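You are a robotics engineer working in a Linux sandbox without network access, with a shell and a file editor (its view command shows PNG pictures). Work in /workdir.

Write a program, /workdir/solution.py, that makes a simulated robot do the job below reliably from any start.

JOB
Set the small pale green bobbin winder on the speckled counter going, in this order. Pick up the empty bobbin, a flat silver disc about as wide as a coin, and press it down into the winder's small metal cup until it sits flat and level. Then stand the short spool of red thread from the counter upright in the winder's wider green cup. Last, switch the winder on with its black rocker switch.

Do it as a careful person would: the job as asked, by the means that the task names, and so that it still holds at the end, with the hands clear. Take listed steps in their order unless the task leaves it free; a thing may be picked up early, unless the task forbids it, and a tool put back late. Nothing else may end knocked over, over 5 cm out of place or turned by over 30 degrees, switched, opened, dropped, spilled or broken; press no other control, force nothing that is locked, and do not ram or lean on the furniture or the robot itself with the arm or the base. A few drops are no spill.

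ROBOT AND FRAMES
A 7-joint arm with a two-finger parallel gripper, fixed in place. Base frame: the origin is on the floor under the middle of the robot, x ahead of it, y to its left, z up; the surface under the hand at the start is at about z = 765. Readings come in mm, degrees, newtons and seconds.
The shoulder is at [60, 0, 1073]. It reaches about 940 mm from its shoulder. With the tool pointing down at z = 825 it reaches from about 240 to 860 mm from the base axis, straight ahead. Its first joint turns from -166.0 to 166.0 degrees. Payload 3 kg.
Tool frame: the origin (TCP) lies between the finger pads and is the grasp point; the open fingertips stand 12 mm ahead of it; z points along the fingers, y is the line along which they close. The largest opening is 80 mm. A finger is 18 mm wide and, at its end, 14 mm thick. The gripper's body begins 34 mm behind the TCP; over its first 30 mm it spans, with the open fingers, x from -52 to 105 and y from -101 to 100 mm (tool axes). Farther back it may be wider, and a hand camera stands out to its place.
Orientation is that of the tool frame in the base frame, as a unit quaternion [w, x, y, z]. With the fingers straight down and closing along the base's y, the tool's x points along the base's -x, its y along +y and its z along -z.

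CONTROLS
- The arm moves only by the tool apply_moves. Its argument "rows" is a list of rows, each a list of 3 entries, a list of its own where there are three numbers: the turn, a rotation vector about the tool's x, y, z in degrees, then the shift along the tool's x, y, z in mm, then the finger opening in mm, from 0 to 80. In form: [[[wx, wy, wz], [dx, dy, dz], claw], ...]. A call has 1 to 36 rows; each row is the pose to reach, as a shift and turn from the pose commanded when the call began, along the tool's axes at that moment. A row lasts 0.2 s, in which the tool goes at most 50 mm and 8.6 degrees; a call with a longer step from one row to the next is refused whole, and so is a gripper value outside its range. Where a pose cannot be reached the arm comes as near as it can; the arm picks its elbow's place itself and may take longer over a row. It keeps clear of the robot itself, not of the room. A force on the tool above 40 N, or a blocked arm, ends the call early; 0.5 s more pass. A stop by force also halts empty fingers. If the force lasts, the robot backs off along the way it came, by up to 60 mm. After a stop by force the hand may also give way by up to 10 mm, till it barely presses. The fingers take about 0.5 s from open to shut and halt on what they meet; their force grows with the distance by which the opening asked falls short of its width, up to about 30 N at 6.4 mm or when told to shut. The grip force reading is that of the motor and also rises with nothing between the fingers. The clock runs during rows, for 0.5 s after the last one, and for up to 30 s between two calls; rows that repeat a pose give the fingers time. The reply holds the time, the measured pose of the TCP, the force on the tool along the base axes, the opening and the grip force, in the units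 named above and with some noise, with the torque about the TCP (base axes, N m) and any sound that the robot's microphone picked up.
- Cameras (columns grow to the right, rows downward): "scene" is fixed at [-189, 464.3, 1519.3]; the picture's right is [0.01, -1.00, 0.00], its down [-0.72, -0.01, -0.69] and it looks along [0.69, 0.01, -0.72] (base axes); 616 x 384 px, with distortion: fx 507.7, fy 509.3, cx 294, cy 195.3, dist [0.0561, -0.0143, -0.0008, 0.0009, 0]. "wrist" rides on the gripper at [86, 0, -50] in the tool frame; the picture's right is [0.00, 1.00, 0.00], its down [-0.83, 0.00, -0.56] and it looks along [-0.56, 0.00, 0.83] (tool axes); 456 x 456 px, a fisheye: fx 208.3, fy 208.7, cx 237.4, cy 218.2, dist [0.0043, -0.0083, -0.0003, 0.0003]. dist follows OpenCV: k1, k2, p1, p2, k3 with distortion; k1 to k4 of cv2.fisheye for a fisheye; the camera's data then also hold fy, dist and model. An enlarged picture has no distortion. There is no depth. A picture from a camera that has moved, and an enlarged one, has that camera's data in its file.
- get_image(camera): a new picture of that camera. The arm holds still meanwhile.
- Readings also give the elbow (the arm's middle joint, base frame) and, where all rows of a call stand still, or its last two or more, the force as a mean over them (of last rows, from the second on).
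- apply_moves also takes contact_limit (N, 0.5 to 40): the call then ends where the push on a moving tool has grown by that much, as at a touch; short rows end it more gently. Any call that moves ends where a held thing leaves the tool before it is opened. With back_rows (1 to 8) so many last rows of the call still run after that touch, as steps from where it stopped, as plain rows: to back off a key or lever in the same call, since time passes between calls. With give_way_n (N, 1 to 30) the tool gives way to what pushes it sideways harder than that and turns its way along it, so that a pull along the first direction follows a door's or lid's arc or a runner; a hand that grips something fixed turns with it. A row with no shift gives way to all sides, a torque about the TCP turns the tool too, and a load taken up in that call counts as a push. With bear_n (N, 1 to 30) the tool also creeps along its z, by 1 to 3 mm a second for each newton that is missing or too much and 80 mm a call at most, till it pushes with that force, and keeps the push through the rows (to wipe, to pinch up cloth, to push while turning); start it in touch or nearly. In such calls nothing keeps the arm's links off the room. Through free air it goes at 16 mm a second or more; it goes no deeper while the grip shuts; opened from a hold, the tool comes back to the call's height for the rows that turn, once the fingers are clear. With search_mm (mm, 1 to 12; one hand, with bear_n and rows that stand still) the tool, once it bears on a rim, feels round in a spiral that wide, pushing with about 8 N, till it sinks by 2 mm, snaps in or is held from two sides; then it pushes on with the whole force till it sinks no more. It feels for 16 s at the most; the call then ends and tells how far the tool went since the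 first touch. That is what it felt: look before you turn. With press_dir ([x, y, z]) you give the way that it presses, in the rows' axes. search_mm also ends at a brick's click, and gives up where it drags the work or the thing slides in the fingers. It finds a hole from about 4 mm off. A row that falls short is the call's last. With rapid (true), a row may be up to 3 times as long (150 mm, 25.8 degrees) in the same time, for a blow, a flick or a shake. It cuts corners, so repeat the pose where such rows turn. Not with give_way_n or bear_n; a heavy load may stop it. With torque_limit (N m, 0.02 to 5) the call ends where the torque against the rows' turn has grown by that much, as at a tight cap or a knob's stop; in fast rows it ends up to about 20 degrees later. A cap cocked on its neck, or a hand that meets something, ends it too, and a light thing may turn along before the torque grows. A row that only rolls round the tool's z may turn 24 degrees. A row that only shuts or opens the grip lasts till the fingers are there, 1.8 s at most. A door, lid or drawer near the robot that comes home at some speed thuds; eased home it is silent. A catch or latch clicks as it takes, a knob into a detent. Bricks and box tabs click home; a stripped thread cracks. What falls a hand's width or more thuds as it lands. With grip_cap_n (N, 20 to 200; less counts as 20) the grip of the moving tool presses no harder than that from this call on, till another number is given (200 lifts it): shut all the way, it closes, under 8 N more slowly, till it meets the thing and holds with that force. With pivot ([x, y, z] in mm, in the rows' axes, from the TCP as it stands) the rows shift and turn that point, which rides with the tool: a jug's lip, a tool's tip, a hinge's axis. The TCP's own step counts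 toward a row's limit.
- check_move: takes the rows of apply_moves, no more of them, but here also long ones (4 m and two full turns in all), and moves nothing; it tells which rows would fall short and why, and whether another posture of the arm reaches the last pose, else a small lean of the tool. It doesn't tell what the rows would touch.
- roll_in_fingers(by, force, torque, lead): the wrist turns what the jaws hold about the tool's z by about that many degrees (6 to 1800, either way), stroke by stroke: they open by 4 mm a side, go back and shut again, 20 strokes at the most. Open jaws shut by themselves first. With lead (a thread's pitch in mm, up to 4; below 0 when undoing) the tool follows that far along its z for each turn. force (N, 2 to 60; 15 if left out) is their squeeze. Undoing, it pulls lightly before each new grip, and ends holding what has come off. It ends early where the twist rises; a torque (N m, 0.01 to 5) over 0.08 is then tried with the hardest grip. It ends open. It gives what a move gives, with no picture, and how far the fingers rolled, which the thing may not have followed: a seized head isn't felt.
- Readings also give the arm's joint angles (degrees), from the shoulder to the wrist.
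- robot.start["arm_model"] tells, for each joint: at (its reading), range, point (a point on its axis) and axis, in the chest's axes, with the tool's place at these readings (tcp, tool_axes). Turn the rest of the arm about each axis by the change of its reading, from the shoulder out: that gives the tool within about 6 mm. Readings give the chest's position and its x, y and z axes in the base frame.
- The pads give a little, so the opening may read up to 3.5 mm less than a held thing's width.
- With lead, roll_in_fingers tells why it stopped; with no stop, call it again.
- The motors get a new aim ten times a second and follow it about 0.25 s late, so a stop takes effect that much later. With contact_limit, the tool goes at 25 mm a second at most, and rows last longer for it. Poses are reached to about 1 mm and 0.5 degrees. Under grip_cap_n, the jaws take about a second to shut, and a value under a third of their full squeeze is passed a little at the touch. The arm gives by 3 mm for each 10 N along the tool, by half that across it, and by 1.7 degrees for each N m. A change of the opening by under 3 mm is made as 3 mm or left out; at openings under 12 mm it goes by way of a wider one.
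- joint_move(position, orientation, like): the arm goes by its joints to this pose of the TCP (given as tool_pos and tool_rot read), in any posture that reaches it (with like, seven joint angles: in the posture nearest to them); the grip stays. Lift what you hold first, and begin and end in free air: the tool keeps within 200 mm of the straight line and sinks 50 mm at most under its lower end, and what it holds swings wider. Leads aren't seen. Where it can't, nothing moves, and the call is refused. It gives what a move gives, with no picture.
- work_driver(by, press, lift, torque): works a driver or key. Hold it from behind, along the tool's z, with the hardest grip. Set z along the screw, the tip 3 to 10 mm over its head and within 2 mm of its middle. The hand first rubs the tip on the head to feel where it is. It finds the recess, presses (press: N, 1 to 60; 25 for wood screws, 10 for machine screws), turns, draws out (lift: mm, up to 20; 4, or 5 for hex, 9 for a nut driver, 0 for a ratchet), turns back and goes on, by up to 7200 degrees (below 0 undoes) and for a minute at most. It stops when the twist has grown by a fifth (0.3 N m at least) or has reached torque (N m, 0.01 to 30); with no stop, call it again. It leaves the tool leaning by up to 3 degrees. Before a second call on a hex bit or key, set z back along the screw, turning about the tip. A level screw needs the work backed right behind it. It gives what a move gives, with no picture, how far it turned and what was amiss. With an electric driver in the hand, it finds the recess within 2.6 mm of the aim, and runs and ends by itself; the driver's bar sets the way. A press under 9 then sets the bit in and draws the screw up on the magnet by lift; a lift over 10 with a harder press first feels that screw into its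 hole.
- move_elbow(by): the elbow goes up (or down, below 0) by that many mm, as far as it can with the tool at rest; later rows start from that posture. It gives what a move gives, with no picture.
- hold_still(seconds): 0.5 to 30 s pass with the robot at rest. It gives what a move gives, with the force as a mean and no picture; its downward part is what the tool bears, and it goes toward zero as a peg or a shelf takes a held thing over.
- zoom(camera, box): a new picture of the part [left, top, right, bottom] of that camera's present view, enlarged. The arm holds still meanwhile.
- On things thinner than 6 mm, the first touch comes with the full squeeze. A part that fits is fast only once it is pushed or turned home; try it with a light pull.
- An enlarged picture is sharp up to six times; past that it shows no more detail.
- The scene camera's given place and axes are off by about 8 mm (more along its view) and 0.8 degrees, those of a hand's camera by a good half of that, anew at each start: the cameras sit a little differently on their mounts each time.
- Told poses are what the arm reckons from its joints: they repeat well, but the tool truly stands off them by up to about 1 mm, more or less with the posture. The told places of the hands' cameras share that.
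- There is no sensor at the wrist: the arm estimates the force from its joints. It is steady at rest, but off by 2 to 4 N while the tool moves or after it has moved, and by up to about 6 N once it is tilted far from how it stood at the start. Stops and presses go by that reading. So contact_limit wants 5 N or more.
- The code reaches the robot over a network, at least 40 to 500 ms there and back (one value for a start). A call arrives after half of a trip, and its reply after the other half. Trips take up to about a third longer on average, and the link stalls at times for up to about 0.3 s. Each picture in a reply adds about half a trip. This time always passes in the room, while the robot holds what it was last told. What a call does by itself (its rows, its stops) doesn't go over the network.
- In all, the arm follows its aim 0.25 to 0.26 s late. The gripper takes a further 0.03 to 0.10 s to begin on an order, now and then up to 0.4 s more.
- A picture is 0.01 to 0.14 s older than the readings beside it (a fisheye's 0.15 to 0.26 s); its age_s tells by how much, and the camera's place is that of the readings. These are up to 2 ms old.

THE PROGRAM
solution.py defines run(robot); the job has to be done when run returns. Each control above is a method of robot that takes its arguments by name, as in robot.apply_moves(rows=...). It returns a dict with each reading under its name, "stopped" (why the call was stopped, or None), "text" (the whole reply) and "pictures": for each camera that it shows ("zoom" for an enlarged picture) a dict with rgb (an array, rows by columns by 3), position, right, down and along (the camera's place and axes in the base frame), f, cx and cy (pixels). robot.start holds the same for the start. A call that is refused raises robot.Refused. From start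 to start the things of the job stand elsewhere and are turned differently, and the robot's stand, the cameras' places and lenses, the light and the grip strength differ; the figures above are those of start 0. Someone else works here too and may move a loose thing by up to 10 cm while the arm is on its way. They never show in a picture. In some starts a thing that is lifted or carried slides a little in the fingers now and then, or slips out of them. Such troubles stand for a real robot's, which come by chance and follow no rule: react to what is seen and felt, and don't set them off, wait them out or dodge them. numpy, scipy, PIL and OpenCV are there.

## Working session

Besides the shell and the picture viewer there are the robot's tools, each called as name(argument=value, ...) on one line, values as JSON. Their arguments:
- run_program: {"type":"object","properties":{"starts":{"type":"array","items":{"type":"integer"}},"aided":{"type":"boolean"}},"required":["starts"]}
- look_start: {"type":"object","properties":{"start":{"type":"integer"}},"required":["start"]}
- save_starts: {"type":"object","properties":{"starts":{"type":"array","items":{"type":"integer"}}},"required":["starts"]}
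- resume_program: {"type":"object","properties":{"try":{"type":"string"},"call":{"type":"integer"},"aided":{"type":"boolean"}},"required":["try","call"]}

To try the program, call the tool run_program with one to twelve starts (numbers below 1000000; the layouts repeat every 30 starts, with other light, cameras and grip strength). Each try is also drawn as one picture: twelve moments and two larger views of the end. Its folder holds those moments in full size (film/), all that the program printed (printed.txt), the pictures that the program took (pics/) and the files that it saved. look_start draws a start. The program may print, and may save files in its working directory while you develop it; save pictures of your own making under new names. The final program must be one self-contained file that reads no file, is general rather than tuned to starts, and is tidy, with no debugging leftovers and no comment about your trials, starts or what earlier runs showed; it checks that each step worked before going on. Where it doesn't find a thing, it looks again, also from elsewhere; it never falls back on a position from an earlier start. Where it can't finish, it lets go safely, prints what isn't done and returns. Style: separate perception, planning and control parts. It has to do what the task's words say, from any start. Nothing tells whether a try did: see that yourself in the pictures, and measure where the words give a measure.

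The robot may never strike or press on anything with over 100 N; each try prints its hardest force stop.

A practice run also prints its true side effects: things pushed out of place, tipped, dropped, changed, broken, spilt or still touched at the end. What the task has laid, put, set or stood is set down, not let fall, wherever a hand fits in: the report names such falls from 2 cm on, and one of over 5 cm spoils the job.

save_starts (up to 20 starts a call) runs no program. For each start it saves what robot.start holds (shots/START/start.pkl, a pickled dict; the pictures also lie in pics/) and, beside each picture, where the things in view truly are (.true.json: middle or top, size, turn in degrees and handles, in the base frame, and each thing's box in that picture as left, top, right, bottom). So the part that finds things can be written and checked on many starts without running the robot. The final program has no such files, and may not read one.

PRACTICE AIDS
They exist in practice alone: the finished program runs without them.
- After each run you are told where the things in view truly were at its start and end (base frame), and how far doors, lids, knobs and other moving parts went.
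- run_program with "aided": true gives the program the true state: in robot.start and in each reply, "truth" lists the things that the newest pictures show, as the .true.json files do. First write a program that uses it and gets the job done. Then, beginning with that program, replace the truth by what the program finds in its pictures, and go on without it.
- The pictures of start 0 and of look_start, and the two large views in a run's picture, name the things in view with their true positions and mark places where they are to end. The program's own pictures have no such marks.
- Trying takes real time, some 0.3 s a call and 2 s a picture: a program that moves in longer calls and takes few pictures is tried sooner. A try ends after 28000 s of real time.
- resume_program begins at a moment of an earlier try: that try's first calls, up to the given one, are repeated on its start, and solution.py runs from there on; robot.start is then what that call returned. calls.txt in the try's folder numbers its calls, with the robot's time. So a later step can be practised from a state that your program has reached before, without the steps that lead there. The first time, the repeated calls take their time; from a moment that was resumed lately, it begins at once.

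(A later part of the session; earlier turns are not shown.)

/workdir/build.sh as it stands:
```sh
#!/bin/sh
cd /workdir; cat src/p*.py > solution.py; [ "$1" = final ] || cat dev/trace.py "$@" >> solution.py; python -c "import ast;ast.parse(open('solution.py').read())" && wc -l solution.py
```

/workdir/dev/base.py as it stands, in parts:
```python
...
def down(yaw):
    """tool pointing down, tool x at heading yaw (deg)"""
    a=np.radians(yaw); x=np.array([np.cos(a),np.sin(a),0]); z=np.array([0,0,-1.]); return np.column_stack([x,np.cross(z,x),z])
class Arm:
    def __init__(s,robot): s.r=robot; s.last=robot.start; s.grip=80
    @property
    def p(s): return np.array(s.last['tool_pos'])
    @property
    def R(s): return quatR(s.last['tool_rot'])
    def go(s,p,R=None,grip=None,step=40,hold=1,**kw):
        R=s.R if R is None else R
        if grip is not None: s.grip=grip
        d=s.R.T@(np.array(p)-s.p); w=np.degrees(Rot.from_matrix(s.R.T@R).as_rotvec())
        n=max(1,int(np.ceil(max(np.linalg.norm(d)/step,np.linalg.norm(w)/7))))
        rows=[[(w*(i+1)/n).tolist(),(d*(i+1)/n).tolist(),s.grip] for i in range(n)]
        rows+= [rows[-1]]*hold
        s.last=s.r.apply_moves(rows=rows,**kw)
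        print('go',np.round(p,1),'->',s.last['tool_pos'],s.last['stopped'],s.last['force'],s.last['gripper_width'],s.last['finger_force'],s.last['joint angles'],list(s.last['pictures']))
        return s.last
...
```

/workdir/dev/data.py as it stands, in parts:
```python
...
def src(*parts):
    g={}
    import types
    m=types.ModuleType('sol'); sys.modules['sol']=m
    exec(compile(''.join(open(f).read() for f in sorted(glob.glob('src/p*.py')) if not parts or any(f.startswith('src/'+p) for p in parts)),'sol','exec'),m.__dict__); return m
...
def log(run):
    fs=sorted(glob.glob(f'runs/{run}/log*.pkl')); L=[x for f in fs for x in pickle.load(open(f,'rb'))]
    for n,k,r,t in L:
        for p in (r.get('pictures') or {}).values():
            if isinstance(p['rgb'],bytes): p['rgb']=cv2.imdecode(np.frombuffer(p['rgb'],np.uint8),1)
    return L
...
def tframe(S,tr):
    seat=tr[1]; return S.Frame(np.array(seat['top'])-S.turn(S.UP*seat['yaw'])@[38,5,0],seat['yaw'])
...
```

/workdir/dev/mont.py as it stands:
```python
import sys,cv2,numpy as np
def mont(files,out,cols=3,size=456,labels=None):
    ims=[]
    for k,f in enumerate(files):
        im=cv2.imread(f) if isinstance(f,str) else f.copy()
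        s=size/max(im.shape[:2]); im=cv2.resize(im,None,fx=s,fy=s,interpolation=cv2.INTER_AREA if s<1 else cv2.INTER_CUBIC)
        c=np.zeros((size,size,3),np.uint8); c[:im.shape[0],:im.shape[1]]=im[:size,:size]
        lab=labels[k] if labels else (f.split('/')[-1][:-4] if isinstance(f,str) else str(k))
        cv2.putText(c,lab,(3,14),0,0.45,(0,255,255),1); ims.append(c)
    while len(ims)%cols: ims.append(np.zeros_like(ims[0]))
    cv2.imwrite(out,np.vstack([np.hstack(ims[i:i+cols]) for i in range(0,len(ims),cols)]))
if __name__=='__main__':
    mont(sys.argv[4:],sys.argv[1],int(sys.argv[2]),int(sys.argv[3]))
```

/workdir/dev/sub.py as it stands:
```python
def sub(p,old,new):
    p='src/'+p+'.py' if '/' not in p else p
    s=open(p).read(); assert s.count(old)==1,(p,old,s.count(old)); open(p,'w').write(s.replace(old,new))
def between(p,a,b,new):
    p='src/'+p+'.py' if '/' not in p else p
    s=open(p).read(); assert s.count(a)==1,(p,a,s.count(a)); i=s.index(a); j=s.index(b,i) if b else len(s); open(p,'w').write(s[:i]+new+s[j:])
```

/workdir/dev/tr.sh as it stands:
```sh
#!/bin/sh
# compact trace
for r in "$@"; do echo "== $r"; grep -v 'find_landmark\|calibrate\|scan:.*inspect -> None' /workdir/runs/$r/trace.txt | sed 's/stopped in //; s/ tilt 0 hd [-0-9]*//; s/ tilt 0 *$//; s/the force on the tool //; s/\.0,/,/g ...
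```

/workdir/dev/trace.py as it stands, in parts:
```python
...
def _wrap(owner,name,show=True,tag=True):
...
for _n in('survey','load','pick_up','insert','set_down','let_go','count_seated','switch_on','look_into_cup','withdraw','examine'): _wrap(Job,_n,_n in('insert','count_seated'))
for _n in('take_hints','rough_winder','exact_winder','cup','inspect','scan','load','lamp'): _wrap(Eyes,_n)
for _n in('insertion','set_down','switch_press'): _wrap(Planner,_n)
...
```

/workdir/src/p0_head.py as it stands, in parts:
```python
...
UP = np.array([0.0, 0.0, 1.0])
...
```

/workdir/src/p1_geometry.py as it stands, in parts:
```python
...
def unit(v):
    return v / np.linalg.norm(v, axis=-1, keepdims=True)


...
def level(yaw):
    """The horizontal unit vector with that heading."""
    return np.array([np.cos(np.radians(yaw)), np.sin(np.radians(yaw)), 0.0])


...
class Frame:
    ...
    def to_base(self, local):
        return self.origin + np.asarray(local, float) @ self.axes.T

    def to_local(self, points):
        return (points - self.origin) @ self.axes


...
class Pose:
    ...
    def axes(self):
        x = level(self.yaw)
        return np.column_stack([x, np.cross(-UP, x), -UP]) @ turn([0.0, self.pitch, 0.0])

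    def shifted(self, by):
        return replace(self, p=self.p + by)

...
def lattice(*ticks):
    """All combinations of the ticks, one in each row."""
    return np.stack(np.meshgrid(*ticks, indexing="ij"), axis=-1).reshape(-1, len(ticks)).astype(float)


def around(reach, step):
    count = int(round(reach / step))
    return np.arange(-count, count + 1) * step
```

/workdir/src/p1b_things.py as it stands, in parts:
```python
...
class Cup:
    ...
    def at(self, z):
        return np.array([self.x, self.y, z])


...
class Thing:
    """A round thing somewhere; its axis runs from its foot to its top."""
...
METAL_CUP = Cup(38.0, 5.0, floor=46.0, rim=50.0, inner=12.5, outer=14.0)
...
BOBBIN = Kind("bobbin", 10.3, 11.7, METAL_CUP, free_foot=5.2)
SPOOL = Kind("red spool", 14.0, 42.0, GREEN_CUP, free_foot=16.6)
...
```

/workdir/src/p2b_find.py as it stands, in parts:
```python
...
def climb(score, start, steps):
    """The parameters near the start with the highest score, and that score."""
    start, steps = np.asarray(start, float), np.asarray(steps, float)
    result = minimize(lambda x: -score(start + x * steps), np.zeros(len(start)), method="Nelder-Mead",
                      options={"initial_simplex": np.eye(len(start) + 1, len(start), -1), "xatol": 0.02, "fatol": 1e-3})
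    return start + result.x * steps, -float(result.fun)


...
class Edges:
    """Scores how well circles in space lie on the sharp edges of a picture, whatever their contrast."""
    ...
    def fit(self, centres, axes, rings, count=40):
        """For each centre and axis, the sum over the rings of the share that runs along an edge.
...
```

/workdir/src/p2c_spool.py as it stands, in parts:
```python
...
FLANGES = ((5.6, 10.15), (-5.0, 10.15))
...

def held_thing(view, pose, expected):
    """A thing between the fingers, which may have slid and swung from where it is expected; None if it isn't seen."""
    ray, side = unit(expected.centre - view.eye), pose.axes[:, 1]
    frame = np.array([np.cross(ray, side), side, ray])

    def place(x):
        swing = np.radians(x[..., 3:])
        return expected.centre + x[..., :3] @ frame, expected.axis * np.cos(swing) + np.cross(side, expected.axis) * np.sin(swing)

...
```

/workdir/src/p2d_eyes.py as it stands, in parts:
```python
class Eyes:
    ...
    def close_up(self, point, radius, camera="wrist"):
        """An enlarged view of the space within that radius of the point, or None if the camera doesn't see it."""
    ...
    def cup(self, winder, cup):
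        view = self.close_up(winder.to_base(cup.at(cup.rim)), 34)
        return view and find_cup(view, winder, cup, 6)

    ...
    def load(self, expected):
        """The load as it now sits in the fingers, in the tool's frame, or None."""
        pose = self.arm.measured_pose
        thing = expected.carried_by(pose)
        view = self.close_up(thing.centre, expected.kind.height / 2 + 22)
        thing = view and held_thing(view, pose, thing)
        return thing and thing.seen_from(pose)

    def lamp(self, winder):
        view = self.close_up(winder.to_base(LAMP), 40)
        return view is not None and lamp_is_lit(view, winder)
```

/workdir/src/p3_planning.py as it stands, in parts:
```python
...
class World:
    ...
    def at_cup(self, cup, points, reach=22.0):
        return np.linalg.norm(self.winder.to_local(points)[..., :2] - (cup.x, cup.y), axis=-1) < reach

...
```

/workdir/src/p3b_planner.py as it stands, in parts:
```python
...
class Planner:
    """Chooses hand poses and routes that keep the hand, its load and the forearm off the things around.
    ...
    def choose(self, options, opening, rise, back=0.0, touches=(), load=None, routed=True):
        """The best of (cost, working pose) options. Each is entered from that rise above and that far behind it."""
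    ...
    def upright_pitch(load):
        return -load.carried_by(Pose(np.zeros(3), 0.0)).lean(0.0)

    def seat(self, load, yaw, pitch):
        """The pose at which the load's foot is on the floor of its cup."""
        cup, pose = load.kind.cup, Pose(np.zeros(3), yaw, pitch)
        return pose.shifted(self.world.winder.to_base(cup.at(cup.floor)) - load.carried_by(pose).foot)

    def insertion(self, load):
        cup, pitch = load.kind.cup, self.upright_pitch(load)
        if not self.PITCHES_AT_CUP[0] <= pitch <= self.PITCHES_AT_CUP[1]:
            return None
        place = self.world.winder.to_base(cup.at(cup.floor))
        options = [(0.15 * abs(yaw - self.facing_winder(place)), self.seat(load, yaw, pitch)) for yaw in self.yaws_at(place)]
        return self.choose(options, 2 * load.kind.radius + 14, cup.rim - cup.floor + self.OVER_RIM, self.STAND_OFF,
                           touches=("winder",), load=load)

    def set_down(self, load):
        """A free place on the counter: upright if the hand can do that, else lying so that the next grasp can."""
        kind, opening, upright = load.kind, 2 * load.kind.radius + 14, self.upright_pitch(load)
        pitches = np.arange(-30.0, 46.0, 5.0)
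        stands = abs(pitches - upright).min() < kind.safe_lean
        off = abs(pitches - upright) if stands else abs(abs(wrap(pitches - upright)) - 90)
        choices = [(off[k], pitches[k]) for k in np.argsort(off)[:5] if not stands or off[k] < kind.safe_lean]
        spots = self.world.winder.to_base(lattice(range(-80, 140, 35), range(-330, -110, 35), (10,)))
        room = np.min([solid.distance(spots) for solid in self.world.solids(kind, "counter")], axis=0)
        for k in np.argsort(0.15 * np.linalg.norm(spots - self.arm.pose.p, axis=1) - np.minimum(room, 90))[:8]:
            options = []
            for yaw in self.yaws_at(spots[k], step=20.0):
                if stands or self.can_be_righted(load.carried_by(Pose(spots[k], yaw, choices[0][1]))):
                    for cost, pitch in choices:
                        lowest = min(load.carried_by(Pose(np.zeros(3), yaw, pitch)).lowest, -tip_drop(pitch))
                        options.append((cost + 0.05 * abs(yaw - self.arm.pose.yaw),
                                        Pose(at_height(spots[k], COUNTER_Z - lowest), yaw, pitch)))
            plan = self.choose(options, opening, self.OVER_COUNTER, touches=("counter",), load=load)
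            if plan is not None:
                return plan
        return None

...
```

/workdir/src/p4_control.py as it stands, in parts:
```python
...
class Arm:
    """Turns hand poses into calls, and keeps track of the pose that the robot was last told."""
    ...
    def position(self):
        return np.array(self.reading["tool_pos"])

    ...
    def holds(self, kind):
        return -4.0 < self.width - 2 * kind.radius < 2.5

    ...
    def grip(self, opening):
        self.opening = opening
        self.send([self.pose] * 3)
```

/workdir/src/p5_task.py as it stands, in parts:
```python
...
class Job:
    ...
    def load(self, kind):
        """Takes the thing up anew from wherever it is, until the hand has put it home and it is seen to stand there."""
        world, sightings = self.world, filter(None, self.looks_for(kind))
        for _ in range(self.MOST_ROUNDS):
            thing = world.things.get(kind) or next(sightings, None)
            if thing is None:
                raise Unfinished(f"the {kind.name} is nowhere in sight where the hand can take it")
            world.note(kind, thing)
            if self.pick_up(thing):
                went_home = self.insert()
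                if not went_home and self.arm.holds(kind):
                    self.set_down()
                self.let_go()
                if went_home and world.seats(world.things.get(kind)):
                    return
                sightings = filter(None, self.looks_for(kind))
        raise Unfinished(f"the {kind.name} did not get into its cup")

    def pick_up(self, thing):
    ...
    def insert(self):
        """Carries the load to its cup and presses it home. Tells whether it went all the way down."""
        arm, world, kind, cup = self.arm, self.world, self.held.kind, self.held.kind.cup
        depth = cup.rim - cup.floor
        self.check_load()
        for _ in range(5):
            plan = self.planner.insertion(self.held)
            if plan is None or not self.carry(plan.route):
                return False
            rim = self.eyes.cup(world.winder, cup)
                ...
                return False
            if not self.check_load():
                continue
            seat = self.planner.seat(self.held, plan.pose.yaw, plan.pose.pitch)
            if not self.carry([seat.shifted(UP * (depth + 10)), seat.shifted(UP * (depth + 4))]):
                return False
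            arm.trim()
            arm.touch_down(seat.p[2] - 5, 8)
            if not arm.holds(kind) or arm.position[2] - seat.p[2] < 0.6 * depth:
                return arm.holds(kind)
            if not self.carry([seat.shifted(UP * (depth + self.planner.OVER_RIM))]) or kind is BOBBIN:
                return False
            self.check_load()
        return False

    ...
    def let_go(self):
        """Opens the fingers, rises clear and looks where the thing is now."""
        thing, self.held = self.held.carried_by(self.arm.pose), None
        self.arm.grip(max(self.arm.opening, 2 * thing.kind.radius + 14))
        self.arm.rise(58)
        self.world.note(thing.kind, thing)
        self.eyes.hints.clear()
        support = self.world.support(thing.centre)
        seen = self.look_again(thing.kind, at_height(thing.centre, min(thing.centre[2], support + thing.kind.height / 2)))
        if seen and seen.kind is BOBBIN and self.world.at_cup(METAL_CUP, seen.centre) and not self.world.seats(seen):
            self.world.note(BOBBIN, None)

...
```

```bash
cd /workdir && python - <<'E'
import sys; sys.path.insert(0,'dev')
from sub import *
sub('p2c_spool','''def held_thing(''','''def bobbin_in_cup(view, floor):
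    """The bobbin in the cup with that floor, from a close and slanting view, which tells its tilt; or None."""
    def place(x):
        axis = unit(np.concatenate([np.tan(np.radians(x[..., 2:])), np.ones_like(x[..., :1])], axis=-1))
        rise = BOBBIN.radius * np.hypot(axis[..., 0], axis[..., 1]) + BOBBIN.height / 2 * axis[..., 2]
        return floor + np.stack([x[..., 0], x[..., 1], rise], axis=-1), axis

    tries, edges = lattice(around(5, 0.7), around(5, 0.7), around(15, 5), around(15, 5)), Edges(view, 2.0)
    rough = Edges(view, 4.0).fit(*place(tries), FLANGES[:1])
    fits = [climb(lambda x: 5 * edges.fit(*place(x[None]), FLANGES[:1], 80)[0], start, (0.3, 0.3, 2, 2))
            for start in tries[np.argsort(-rough)[:5]]]
    x, score = max(fits, key=lambda fit: fit[1])
    return Thing(BOBBIN, *place(x)) if score > 2.0 else None


def held_thing(''')
sub('p2d_eyes','''    def lamp(self''','''    def bobbin_is_level(self, winder):
        """Whether the bobbin between the opened fingers lies flat in its cup, rather than with one edge on the rim."""
        floor = winder.to_base(METAL_CUP.at(METAL_CUP.floor))
        view = self.close_up(floor + UP * BOBBIN.height / 2, 24)
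        bobbin = view and bobbin_in_cup(view, floor)
        return bobbin is not None and bobbin.tilt < 6.8

    def lamp(self''')
sub('p5_task','''            if self.pick_up(thing):
                went_home = self.insert()
''','''            if self.pick_up(thing):
                # How deep a bobbin from the cup sits in the fingers isn't known well enough: it goes by way of the counter.
                went_home = not (kind is BOBBIN and world.at_cup(METAL_CUP, thing.centre)) and self.insert()
''')
sub('p5_task','''            if not arm.holds(kind) or arm.position[2] - seat.p[2] < 0.6 * depth:
                return arm.holds(kind)
''','''            if not arm.holds(kind):
                return False
            if arm.position[2] - seat.p[2] < 0.6 * depth:
                arm.grip(kind.opening)
                return kind is SPOOL or self.eyes.bobbin_is_level(world.winder)
''')
sub('p5_task','''Tells whether it went all the way down."""''','''Tells whether it went all the way down and lies level."""''')
sub('p5_task','max(self.arm.opening, 2 * thing.kind.radius + 14)','max(self.arm.opening, thing.kind.opening)')
sub('p3b_planner','options, 2 * load.kind.radius + 14, cup.rim','options, load.kind.opening, cup.rim')
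sub('p3b_planner','''        kind, opening, upright = load.kind, 2 * load.kind.radius + 14, self.upright_pitch(load)
''','''        kind, upright = load.kind, self.upright_pitch(load)
''')
sub('p3b_planner','self.choose(options, opening, self.OVER_COUNTER','self.choose(options, kind.opening, self.OVER_COUNTER')
sub('p1b_things','''    @property
    def safe_lean''','''    @property
    def opening(self):
        """How wide the fingers open to let it go."""
        return 2 * self.radius + 14.0

    @property
    def safe_lean''')
sub('dev/trace.py',"'load','lamp'): _wrap(Eyes,_n)","'load','lamp','bobbin_is_level'): _wrap(Eyes,_n)\n_wrap(None,'bobbin_in_cup')")
E
cat > dev/rim2.py <<'E'

_seat=Planner.seat; _n=[0]
def _s(self,load,yaw,pitch):
    off=self.world.winder.axes@level(_ST['job'].arm.robot.start['tool_pos'][0]*7)*3.0*(_n[0]==0 and load.kind is BOBBIN)
    return _seat(self,load,yaw,pitch).shifted(off)
Planner.seat=_s
_td2=Arm.touch_down
def _t2(self,z,force):
    _td2(self,z,force); _n[0]+=1
    if _n[0]==1: self.reading=dict(self.reading,tool_pos=(self.position-UP*2).tolist())
Arm.touch_down=_t2
E
./build.sh dev/rim2.py
```

```text
1784 solution.py
```

run_program(starts=[132,129], aided=true)

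```text
start 132: the program ran to its end; ended at 190 s after 150 calls; force stops 0; side effects: none; picture: runs/035_start132/film.png
truly, at the start (base frame, mm): empty bobbin middle [107.0, 414.0, 771.0], turned 162.0 degrees; bobbin winder bobbin seat top [483.0, 599.0, 811.0], turned -45.0 degrees; thread spool middle [491.0, 434.0, 786.0], turned -62.0 degrees; bobbin winder spool holder top [435.0, 654.0, 808.0], turned -45.0 degrees; bobbin winder power switch middle [435.0, 605.0, 813.0], turned to -7.0 degrees (shut -7.0, open 7.0); sewing machine handwheel middle [271.0, 662.0, 985.0], turned to 0.0 degrees (shut 0.0, open 360.0); thread spool middle [191.0, 757.0, 1071.0], turned 45.0 degrees; sewing machine stitch dial middle [167.0, 668.0, 915.0], turned to 0.0 degrees (shut 0.0, open 70.0); sewing machine power switch middle [265.0, 668.0, 805.0], turned to -7.0 degrees (shut -7.0, open 7.0); thread spool middle [325.0, 396.0, 786.0], turned 45.0 degrees; sewing machine middle [129.0, 822.0, 915.0], turned -45.0 degrees; bobbin winder spindle cup middle [483.0, 599.0, 811.0], turned to 0.0 degrees (shut 0.0, open 360.0); laminator reverse button middle [562.0, 428.0, 858.0], slid to -0.0 (shut 0.0, open 3.0); bobbin winder middle [453.0, 622.0, 794.0], turned -45.0 degrees
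truly, at the end (base frame, mm): empty bobbin middle [484.0, 601.0, 817.0], turned -16.0 degrees; bobbin winder bobbin seat top [483.0, 599.0, 811.0], turned 99.0 degrees; thread spool middle [435.0, 654.0, 829.0], turned -92.0 degrees; bobbin winder spool holder top [435.0, 654.0, 808.0], turned -45.0 degrees; bobbin winder power switch middle [435.0, 604.0, 813.0], turned to 7.0 degrees (shut -7.0, open 7.0); thread spool middle [325.0, 396.0, 786.0], turned 45.0 degrees; sewing machine handwheel middle [271.0, 662.0, 985.0], turned to 0.0 degrees (shut 0.0, open 360.0); sewing machine power switch middle [265.0, 668.0, 805.0], turned to -7.0 degrees (shut -7.0, open 7.0); bobbin winder spindle cup middle [483.0, 599.0, 811.0], turned to 3023.7 degrees (shut 0.0, open 360.0); bobbin winder middle [453.0, 622.0, 794.0], turned -45.0 degrees; sewing machine stitch dial middle [167.0, 668.0, 915.0], turned to 0.0 degrees (shut 0.0, open 70.0); laminator reverse button middle [562.0, 428.0, 858.0], slid to -0.0 (shut 0.0, open 3.0); thread spool middle [191.0, 757.0, 1071.0], turned 45.0 degrees; card in a laminating pouch middle [530.0, 205.0, 795.0], turned -45.0 degrees; sewing machine middle [129.0, 822.0, 915.0], turned -45.0 degrees; laminator middle [651.0, 325.0, 810.0], turned -45.0 degrees
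truly, parts that move: bobbin winder power switch turns from -7 (shut) to 7 (open) degrees: -7 at the start, -7 to 7 on the way, 7 at the end; sewing machine handwheel turns from 0 (shut) to 360 (open) degrees: 0 at the start, 0 to 0 on the way, 0 at the end; sewing machine stitch dial turns from 0 (shut) to 70 (open) degrees: 0 at the start, 0 to 0 on the way, 0 at the end; sewing machine power switch turns from -7 (shut) to 7 (open) degrees: -7 at the start, -7 to -7 on the way, -7 at the end; bobbin winder spindle cup turns from 0 (shut) to 360 (open) degrees: 0 at the start, 0 to 3023.7 on the way, 3023.7 at the end; laminator reverse button slides from 0 (shut) to 3 (open) mm: -0 at the start, -0 to -0 on the way, -0 at the end; sewing machine bobbin door turns from 0 (shut) to 92 (open) degrees: 0 at the start, 0 to 0 on the way, 0 at the end
Done: the bobbin and the spool are in their cups and the winder runs.

start 129: the program ran to its end; ended at 151 s after 121 calls; force stops 0; side effects: none; picture: runs/035_start129/film.png
truly, at the start (base frame, mm): empty bobbin middle [348.0, 523.0, 771.0], turned 2.0 degrees; bobbin winder bobbin seat top [412.0, 599.0, 811.0], turned -45.0 degrees; thread spool middle [132.0, 546.0, 786.0], turned 90.0 degrees; bobbin winder spool holder top [364.0, 654.0, 808.0], turned -45.0 degrees; bobbin winder power switch middle [364.0, 605.0, 813.0], turned to -7.0 degrees (shut -7.0, open 7.0); card in a laminating pouch middle [460.0, 205.0, 795.0], turned -45.0 degrees; laminator reverse button middle [491.0, 428.0, 858.0], slid to -0.0 (shut 0.0, open 3.0); thread spool middle [255.0, 396.0, 786.0], turned 45.0 degrees; laminator middle [580.0, 325.0, 810.0], turned -45.0 degrees
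truly, at the end (base frame, mm): empty bobbin middle [412.0, 601.0, 817.0], turned 2.0 degrees; bobbin winder bobbin seat top [412.0, 599.0, 811.0], turned -28.0 degrees; thread spool middle [365.0, 655.0, 829.0], turned 42.0 degrees; bobbin winder spool holder top [364.0, 654.0, 808.0], turned -45.0 degrees; bobbin winder power switch middle [364.0, 604.0, 813.0], turned to 7.0 degrees (shut -7.0, open 7.0); thread spool middle [255.0, 396.0, 786.0], turned 45.0 degrees; sewing machine handwheel middle [200.0, 662.0, 985.0], turned to 0.0 degrees (shut 0.0, open 360.0); sewing machine power switch middle [194.0, 668.0, 805.0], turned to -7.0 degrees (shut -7.0, open 7.0); bobbin winder spindle cup middle [412.0, 599.0, 811.0], turned to 3257.0 degrees (shut 0.0, open 360.0); bobbin winder middle [382.0, 622.0, 794.0], turned -45.0 degrees; sewing machine stitch dial middle [96.0, 668.0, 915.0], turned to 0.0 degrees (shut 0.0, open 70.0); laminator reverse button middle [491.0, 428.0, 858.0], slid to -0.0 (shut 0.0, open 3.0); thread spool middle [120.0, 757.0, 1071.0], turned 45.0 degrees; card in a laminating pouch middle [460.0, 205.0, 795.0], turned -45.0 degrees; sewing machine middle [58.0, 822.0, 915.0], turned -45.0 degrees; laminator middle [580.0, 325.0, 810.0], turned -45.0 degrees
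truly, parts that move: bobbin winder power switch turns from -7 (shut) to 7 (open) degrees: -7 at the start, -7 to 7 on the way, 7 at the end; laminator reverse button slides from 0 (shut) to 3 (open) mm: -0 at the start, -0 to -0 on the way, -0 at the end; sewing machine handwheel turns from 0 (shut) to 360 (open) degrees: 0 at the start, 0 to 0 on the way, 0 at the end; sewing machine stitch dial turns from 0 (shut) to 70 (open) degrees: 0 at the start, 0 to 0 on the way, 0 at the end; sewing machine power switch turns from -7 (shut) to 7 (open) degrees: -7 at the start, -7 to -7 on the way, -7 at the end; bobbin winder spindle cup turns from 0 (shut) to 360 (open) degrees: 0 at the start, -5.5 to 3257 on the way, 3257 at the end; thread drawer slides from 0 (shut) to 379 (open) mm: 0 at the start, 0 to 0 on the way, 0 at the end; sewing machine foot lever turns from 0 (shut) to 40 (open) degrees: 0.2 at the start, 0.2 to 0.2 on the way, 0.2 at the end
Done: the bobbin and the spool are in their cups and the winder runs.
```

```bash
cd /workdir && for r in 132 129; do dev/tr.sh 035_start$r | grep 'insert\.\|touch\|let_go\|_cup ->' | grep -v 'insertion\|spool' | head -24; done
```

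```text
 35.1 #35 insert.load -> load[-5.5, -0, 12.9] lean -0.2 at [-96.9, -392.3, 25.6] TRUE [-96.4, -392.4, 26]
 40.4 #37 insert.cup -> [38.4, 4.5, 50] 
 40.4 #38 insert.load -> load[-5.7, 0.1, 12.5] lean 0.9 at [40.6, -60.2, 71.9] TRUE [40.1, -59.3, 72]
 42.6 #40 insert.load -> load[-5.6, -0.3, 12.8] lean -1.9 at [39.9, 2.5, 71.8] TRUE [40.1, 2.9, 72]
 45.9 #42 touch dz 1.2 xy err [-0.6 0.4] joints [ 27. 49. 31. 95. -54. 28. -136.]
 47.2 #44 bobbin_is_level.bobbin_in_cup -> bobbin [40.3, 3.7, 52.5] tilt 4 hd 107 TRUE [39.4, 3.6, 52]
 47.2 #44 insert.bobbin_is_level -> True 
 50.3 #47 let_go.inspect -> bobbin [40, 3.5, 51.9] TRUE [39.4, 3.6, 52]
 66.2 #57 insert.load -> load[-5.1, -0.8, 5.1] lean -0.7 at [159.8, -104.9, 41.6] TRUE [160.3, -106, 41]
 85.4 #72 insert.load -> load[-0.6, 0.3, 3] lean 90.9 at [97.3, -57.1, 33.3] TRUE [97.4, -57.2, 33] tilt 90 
 94.2 #76 touch dz -0.9 xy err [-0.2 -0.3] joints [ 24. 39. 26. 116. -51. 28. -106.]
105.3 #86 insert.load -> load[5, -0.5, 10.4] lean 91.5 at [95.2, -119.8, 33.7] TRUE [95.3, -120.2, 34] tilt 90 
121.8 #98 insert.load -> load[5.8, 1, 9.9] lean 94.4 at [65.9, -145.2, 33.5] TRUE [66.3, -144.9, 33] tilt 90 
127.6 #102 touch dz 0.2 xy err [0.5 0.3] joints [ 44. 51. 18. 85. -12. 82. 10.]
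138.0 #112 insert.load -> load[5.1, 1.1, 11.3] lean 92.2 at [25.4, -165.9, 33.1] TRUE [26, -165.4, 34] tilt 90 
146.9 #116 touch dz -1.4 xy err [-0.3 0.3] joints [ 94. 39. -41. 129. -52. -12. 84.]
162.2 #127 insert.load -> load[-3.9, -0.5, 8.3] lean 0.0 at [22.4, -165.7, 41.4] TRUE [22.4, -166.1, 41]
166.1 #129 insert.cup -> [-34.3, 9.7, 58] 
166.1 #130 insert.load -> load[-10.4, -0, 28.4] lean -1.6 at [-13.9, -48.7, 73.6] TRUE [-14.3, -48.7, 74] tilt 2 
168.2 #132 insert.cup -> [-34.1, 9.8, 58] 
168.2 #133 insert.load -> load[-9.6, 0.1, 28.1] lean -0.2 at [-13.3, -48.3, 95.9] TRUE [-14.3, -48.7, 96] tilt 1 
170.2 #135 insert.load -> load[-10.2, 0, 27.8] lean -0.2 at [-34.4, 8.9, 94.6] TRUE [-34.8, 8.5, 94] tilt 1 
174.5 #137 touch dz 0.3 xy err [0. 0.] joints [ 19. 59. 50. 90. -65. 37. -151.]
186.4 #147 touch dz 2.0 xy err [-0.5 -1.3] joints [ 19. 52. 44. 99. -69. 35. -123.]
 46.0 #46 insert.load -> load[-6.1, 0.7, 12.6] lean 0.7 at [-16.2, -74.8, 25.3] TRUE [-17.2, -75.6, 25]
 49.5 #48 insert.cup -> [39.1, 5.1, 50] 
 49.5 #49 insert.load -> load[-6.1, 0.7, 12.7] lean -0.4 at [41.8, -58, 72.1] TRUE [40.8, -58.6, 72] tilt 1 
 52.0 #51 insert.load -> load[-6, 0.9, 12.9] lean -0.9 at [41.9, 4.5, 72.1] TRUE [40.8, 3.6, 72] tilt 1 
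 55.7 #53 touch dz 3.0 xy err [0.3 0.4] joints [ 40. 40. 19. 105. -43. 22. -134.]
 57.3 #55 bobbin_is_level.bobbin_in_cup -> bobbin [41.8, 5.3, 54.5] tilt 16 hd 155 TRUE [40.8, 5, 54] tilt 13 
 57.3 #55 insert.bobbin_is_level -> False 
 60.5 #58 let_go.inspect -> bobbin [40.8, 4.1, 51.9] TRUE [40.8, 5, 54] tilt 13 
 81.5 #70 touch dz -1.3 xy err [-0.3 1. ] joints [ 60. 30. 5. 123. -6. 32. -6.]
 84.5 #73 let_go.inspect -> bobbin [23.1, -149.1, 5.9] TRUE [23.2, -149.9, 6]
 96.3 #80 insert.load -> load[-6.2, 0.4, 12.6] lean 1.0 at [23.7, -150.2, 25.1] TRUE [23.2, -149.9, 25]
 99.1 #82 insert.cup -> [39.1, 4.9, 50] 
 99.1 #83 insert.load -> load[-6.3, 0.2, 12.3] lean -0.3 at [39.3, -56.5, 72.7] TRUE [38, -57.2, 72] tilt 1 
101.7 #85 insert.load -> load[-6.5, 0.8, 12.1] lean -1.3 at [38.9, 5.3, 72.1] TRUE [38, 5, 72] tilt 1 
106.7 #88 touch dz 0.6 xy err [0. 0.] joints [ 38. 42. 22. 103. -46. 23. -133.]
108.4 #90 bobbin_is_level.bobbin_in_cup -> bobbin [37.9, 6.9, 52.4] tilt 3 hd 113 TRUE [36.6, 6.4, 52]
108.4 #90 insert.bobbin_is_level -> True 
111.6 #93 let_go.inspect -> bobbin [38.1, 6.8, 51.9] TRUE [36.6, 6.4, 52]
123.4 #100 insert.load -> load[-8.1, 1.1, 8.6] lean -0.2 at [-120.9, -230.4, 40.8] TRUE [-122.5, -230.5, 41]
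127.6 #102 insert.cup -> [-33.7, 10.1, 58] 
127.6 #103 insert.load -> load[-7, 0.4, 8.4] lean -0.2 at [-12.9, -48.7, 96] TRUE [-14.3, -48.7, 96]
129.9 #105 insert.load -> load[-7.2, 0.9, 8.4] lean 0.0 at [-33.3, 10, 95.2] TRUE [-34.8, 9.9, 95]
135.7 #108 touch dz 0.0 xy err [-0.2 0.2] joints [ 31. 49. 34. 100. -72. 17. -131.]
147.9 #118 touch dz 2.0 xy err [-0.9 -0. ] joints [ 30. 43. 34. 107. -63. 28. -117.]
```

```bash
cd /workdir && ./build.sh && cat > dev/sum.py <<'E'
import sys; sys.path.insert(0,'dev')
from data import *
import re
S=src('p0','p1')
for d in sorted(glob.glob('runs/%s_*'%sys.argv[1])):
    run=d[5:]; L=log(run); T=open(d+'/trace.txt').read()
    line=run+' %.0fs'%L[-1][2].get('time_s',0)
    if 'truth' in L[0][2]:
        F=tframe(S,L[0][2]['truth']); b=[x for n,k,r,t in L for x in (r.get('truth') or []) if x['name']=='empty bobbin'][-1]
        line+=' bob %s tilt %s'%((F.to_local(np.array(b['centre']))-(38,5,52)).round(1),b['tilt'])
    c=lambda p: len(re.findall(p,T))
    print(line,'| picks',c('grasp -> plan'),'noplan',c('grasp -> None'),'slips',c('held thing left'),'setdown',c('set_down.set_down'),'cupNone',c('insert.cup -> None'),'loadNone',c(r'\.load -> None'),'scanNone',c(r'load:\w+.scan -> None'),'short',c('short by'),'elbow',c(r'elbow_swing -> \['),'tilts',re.findall(r'bobbin_in_cup -> bobbin \[.*?\] tilt (\d+)',T),'dz',re.findall(r'touch dz (\S+)',T),'Traceback'*c('Traceback'))
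E
```

```text
1773 solution.py
```

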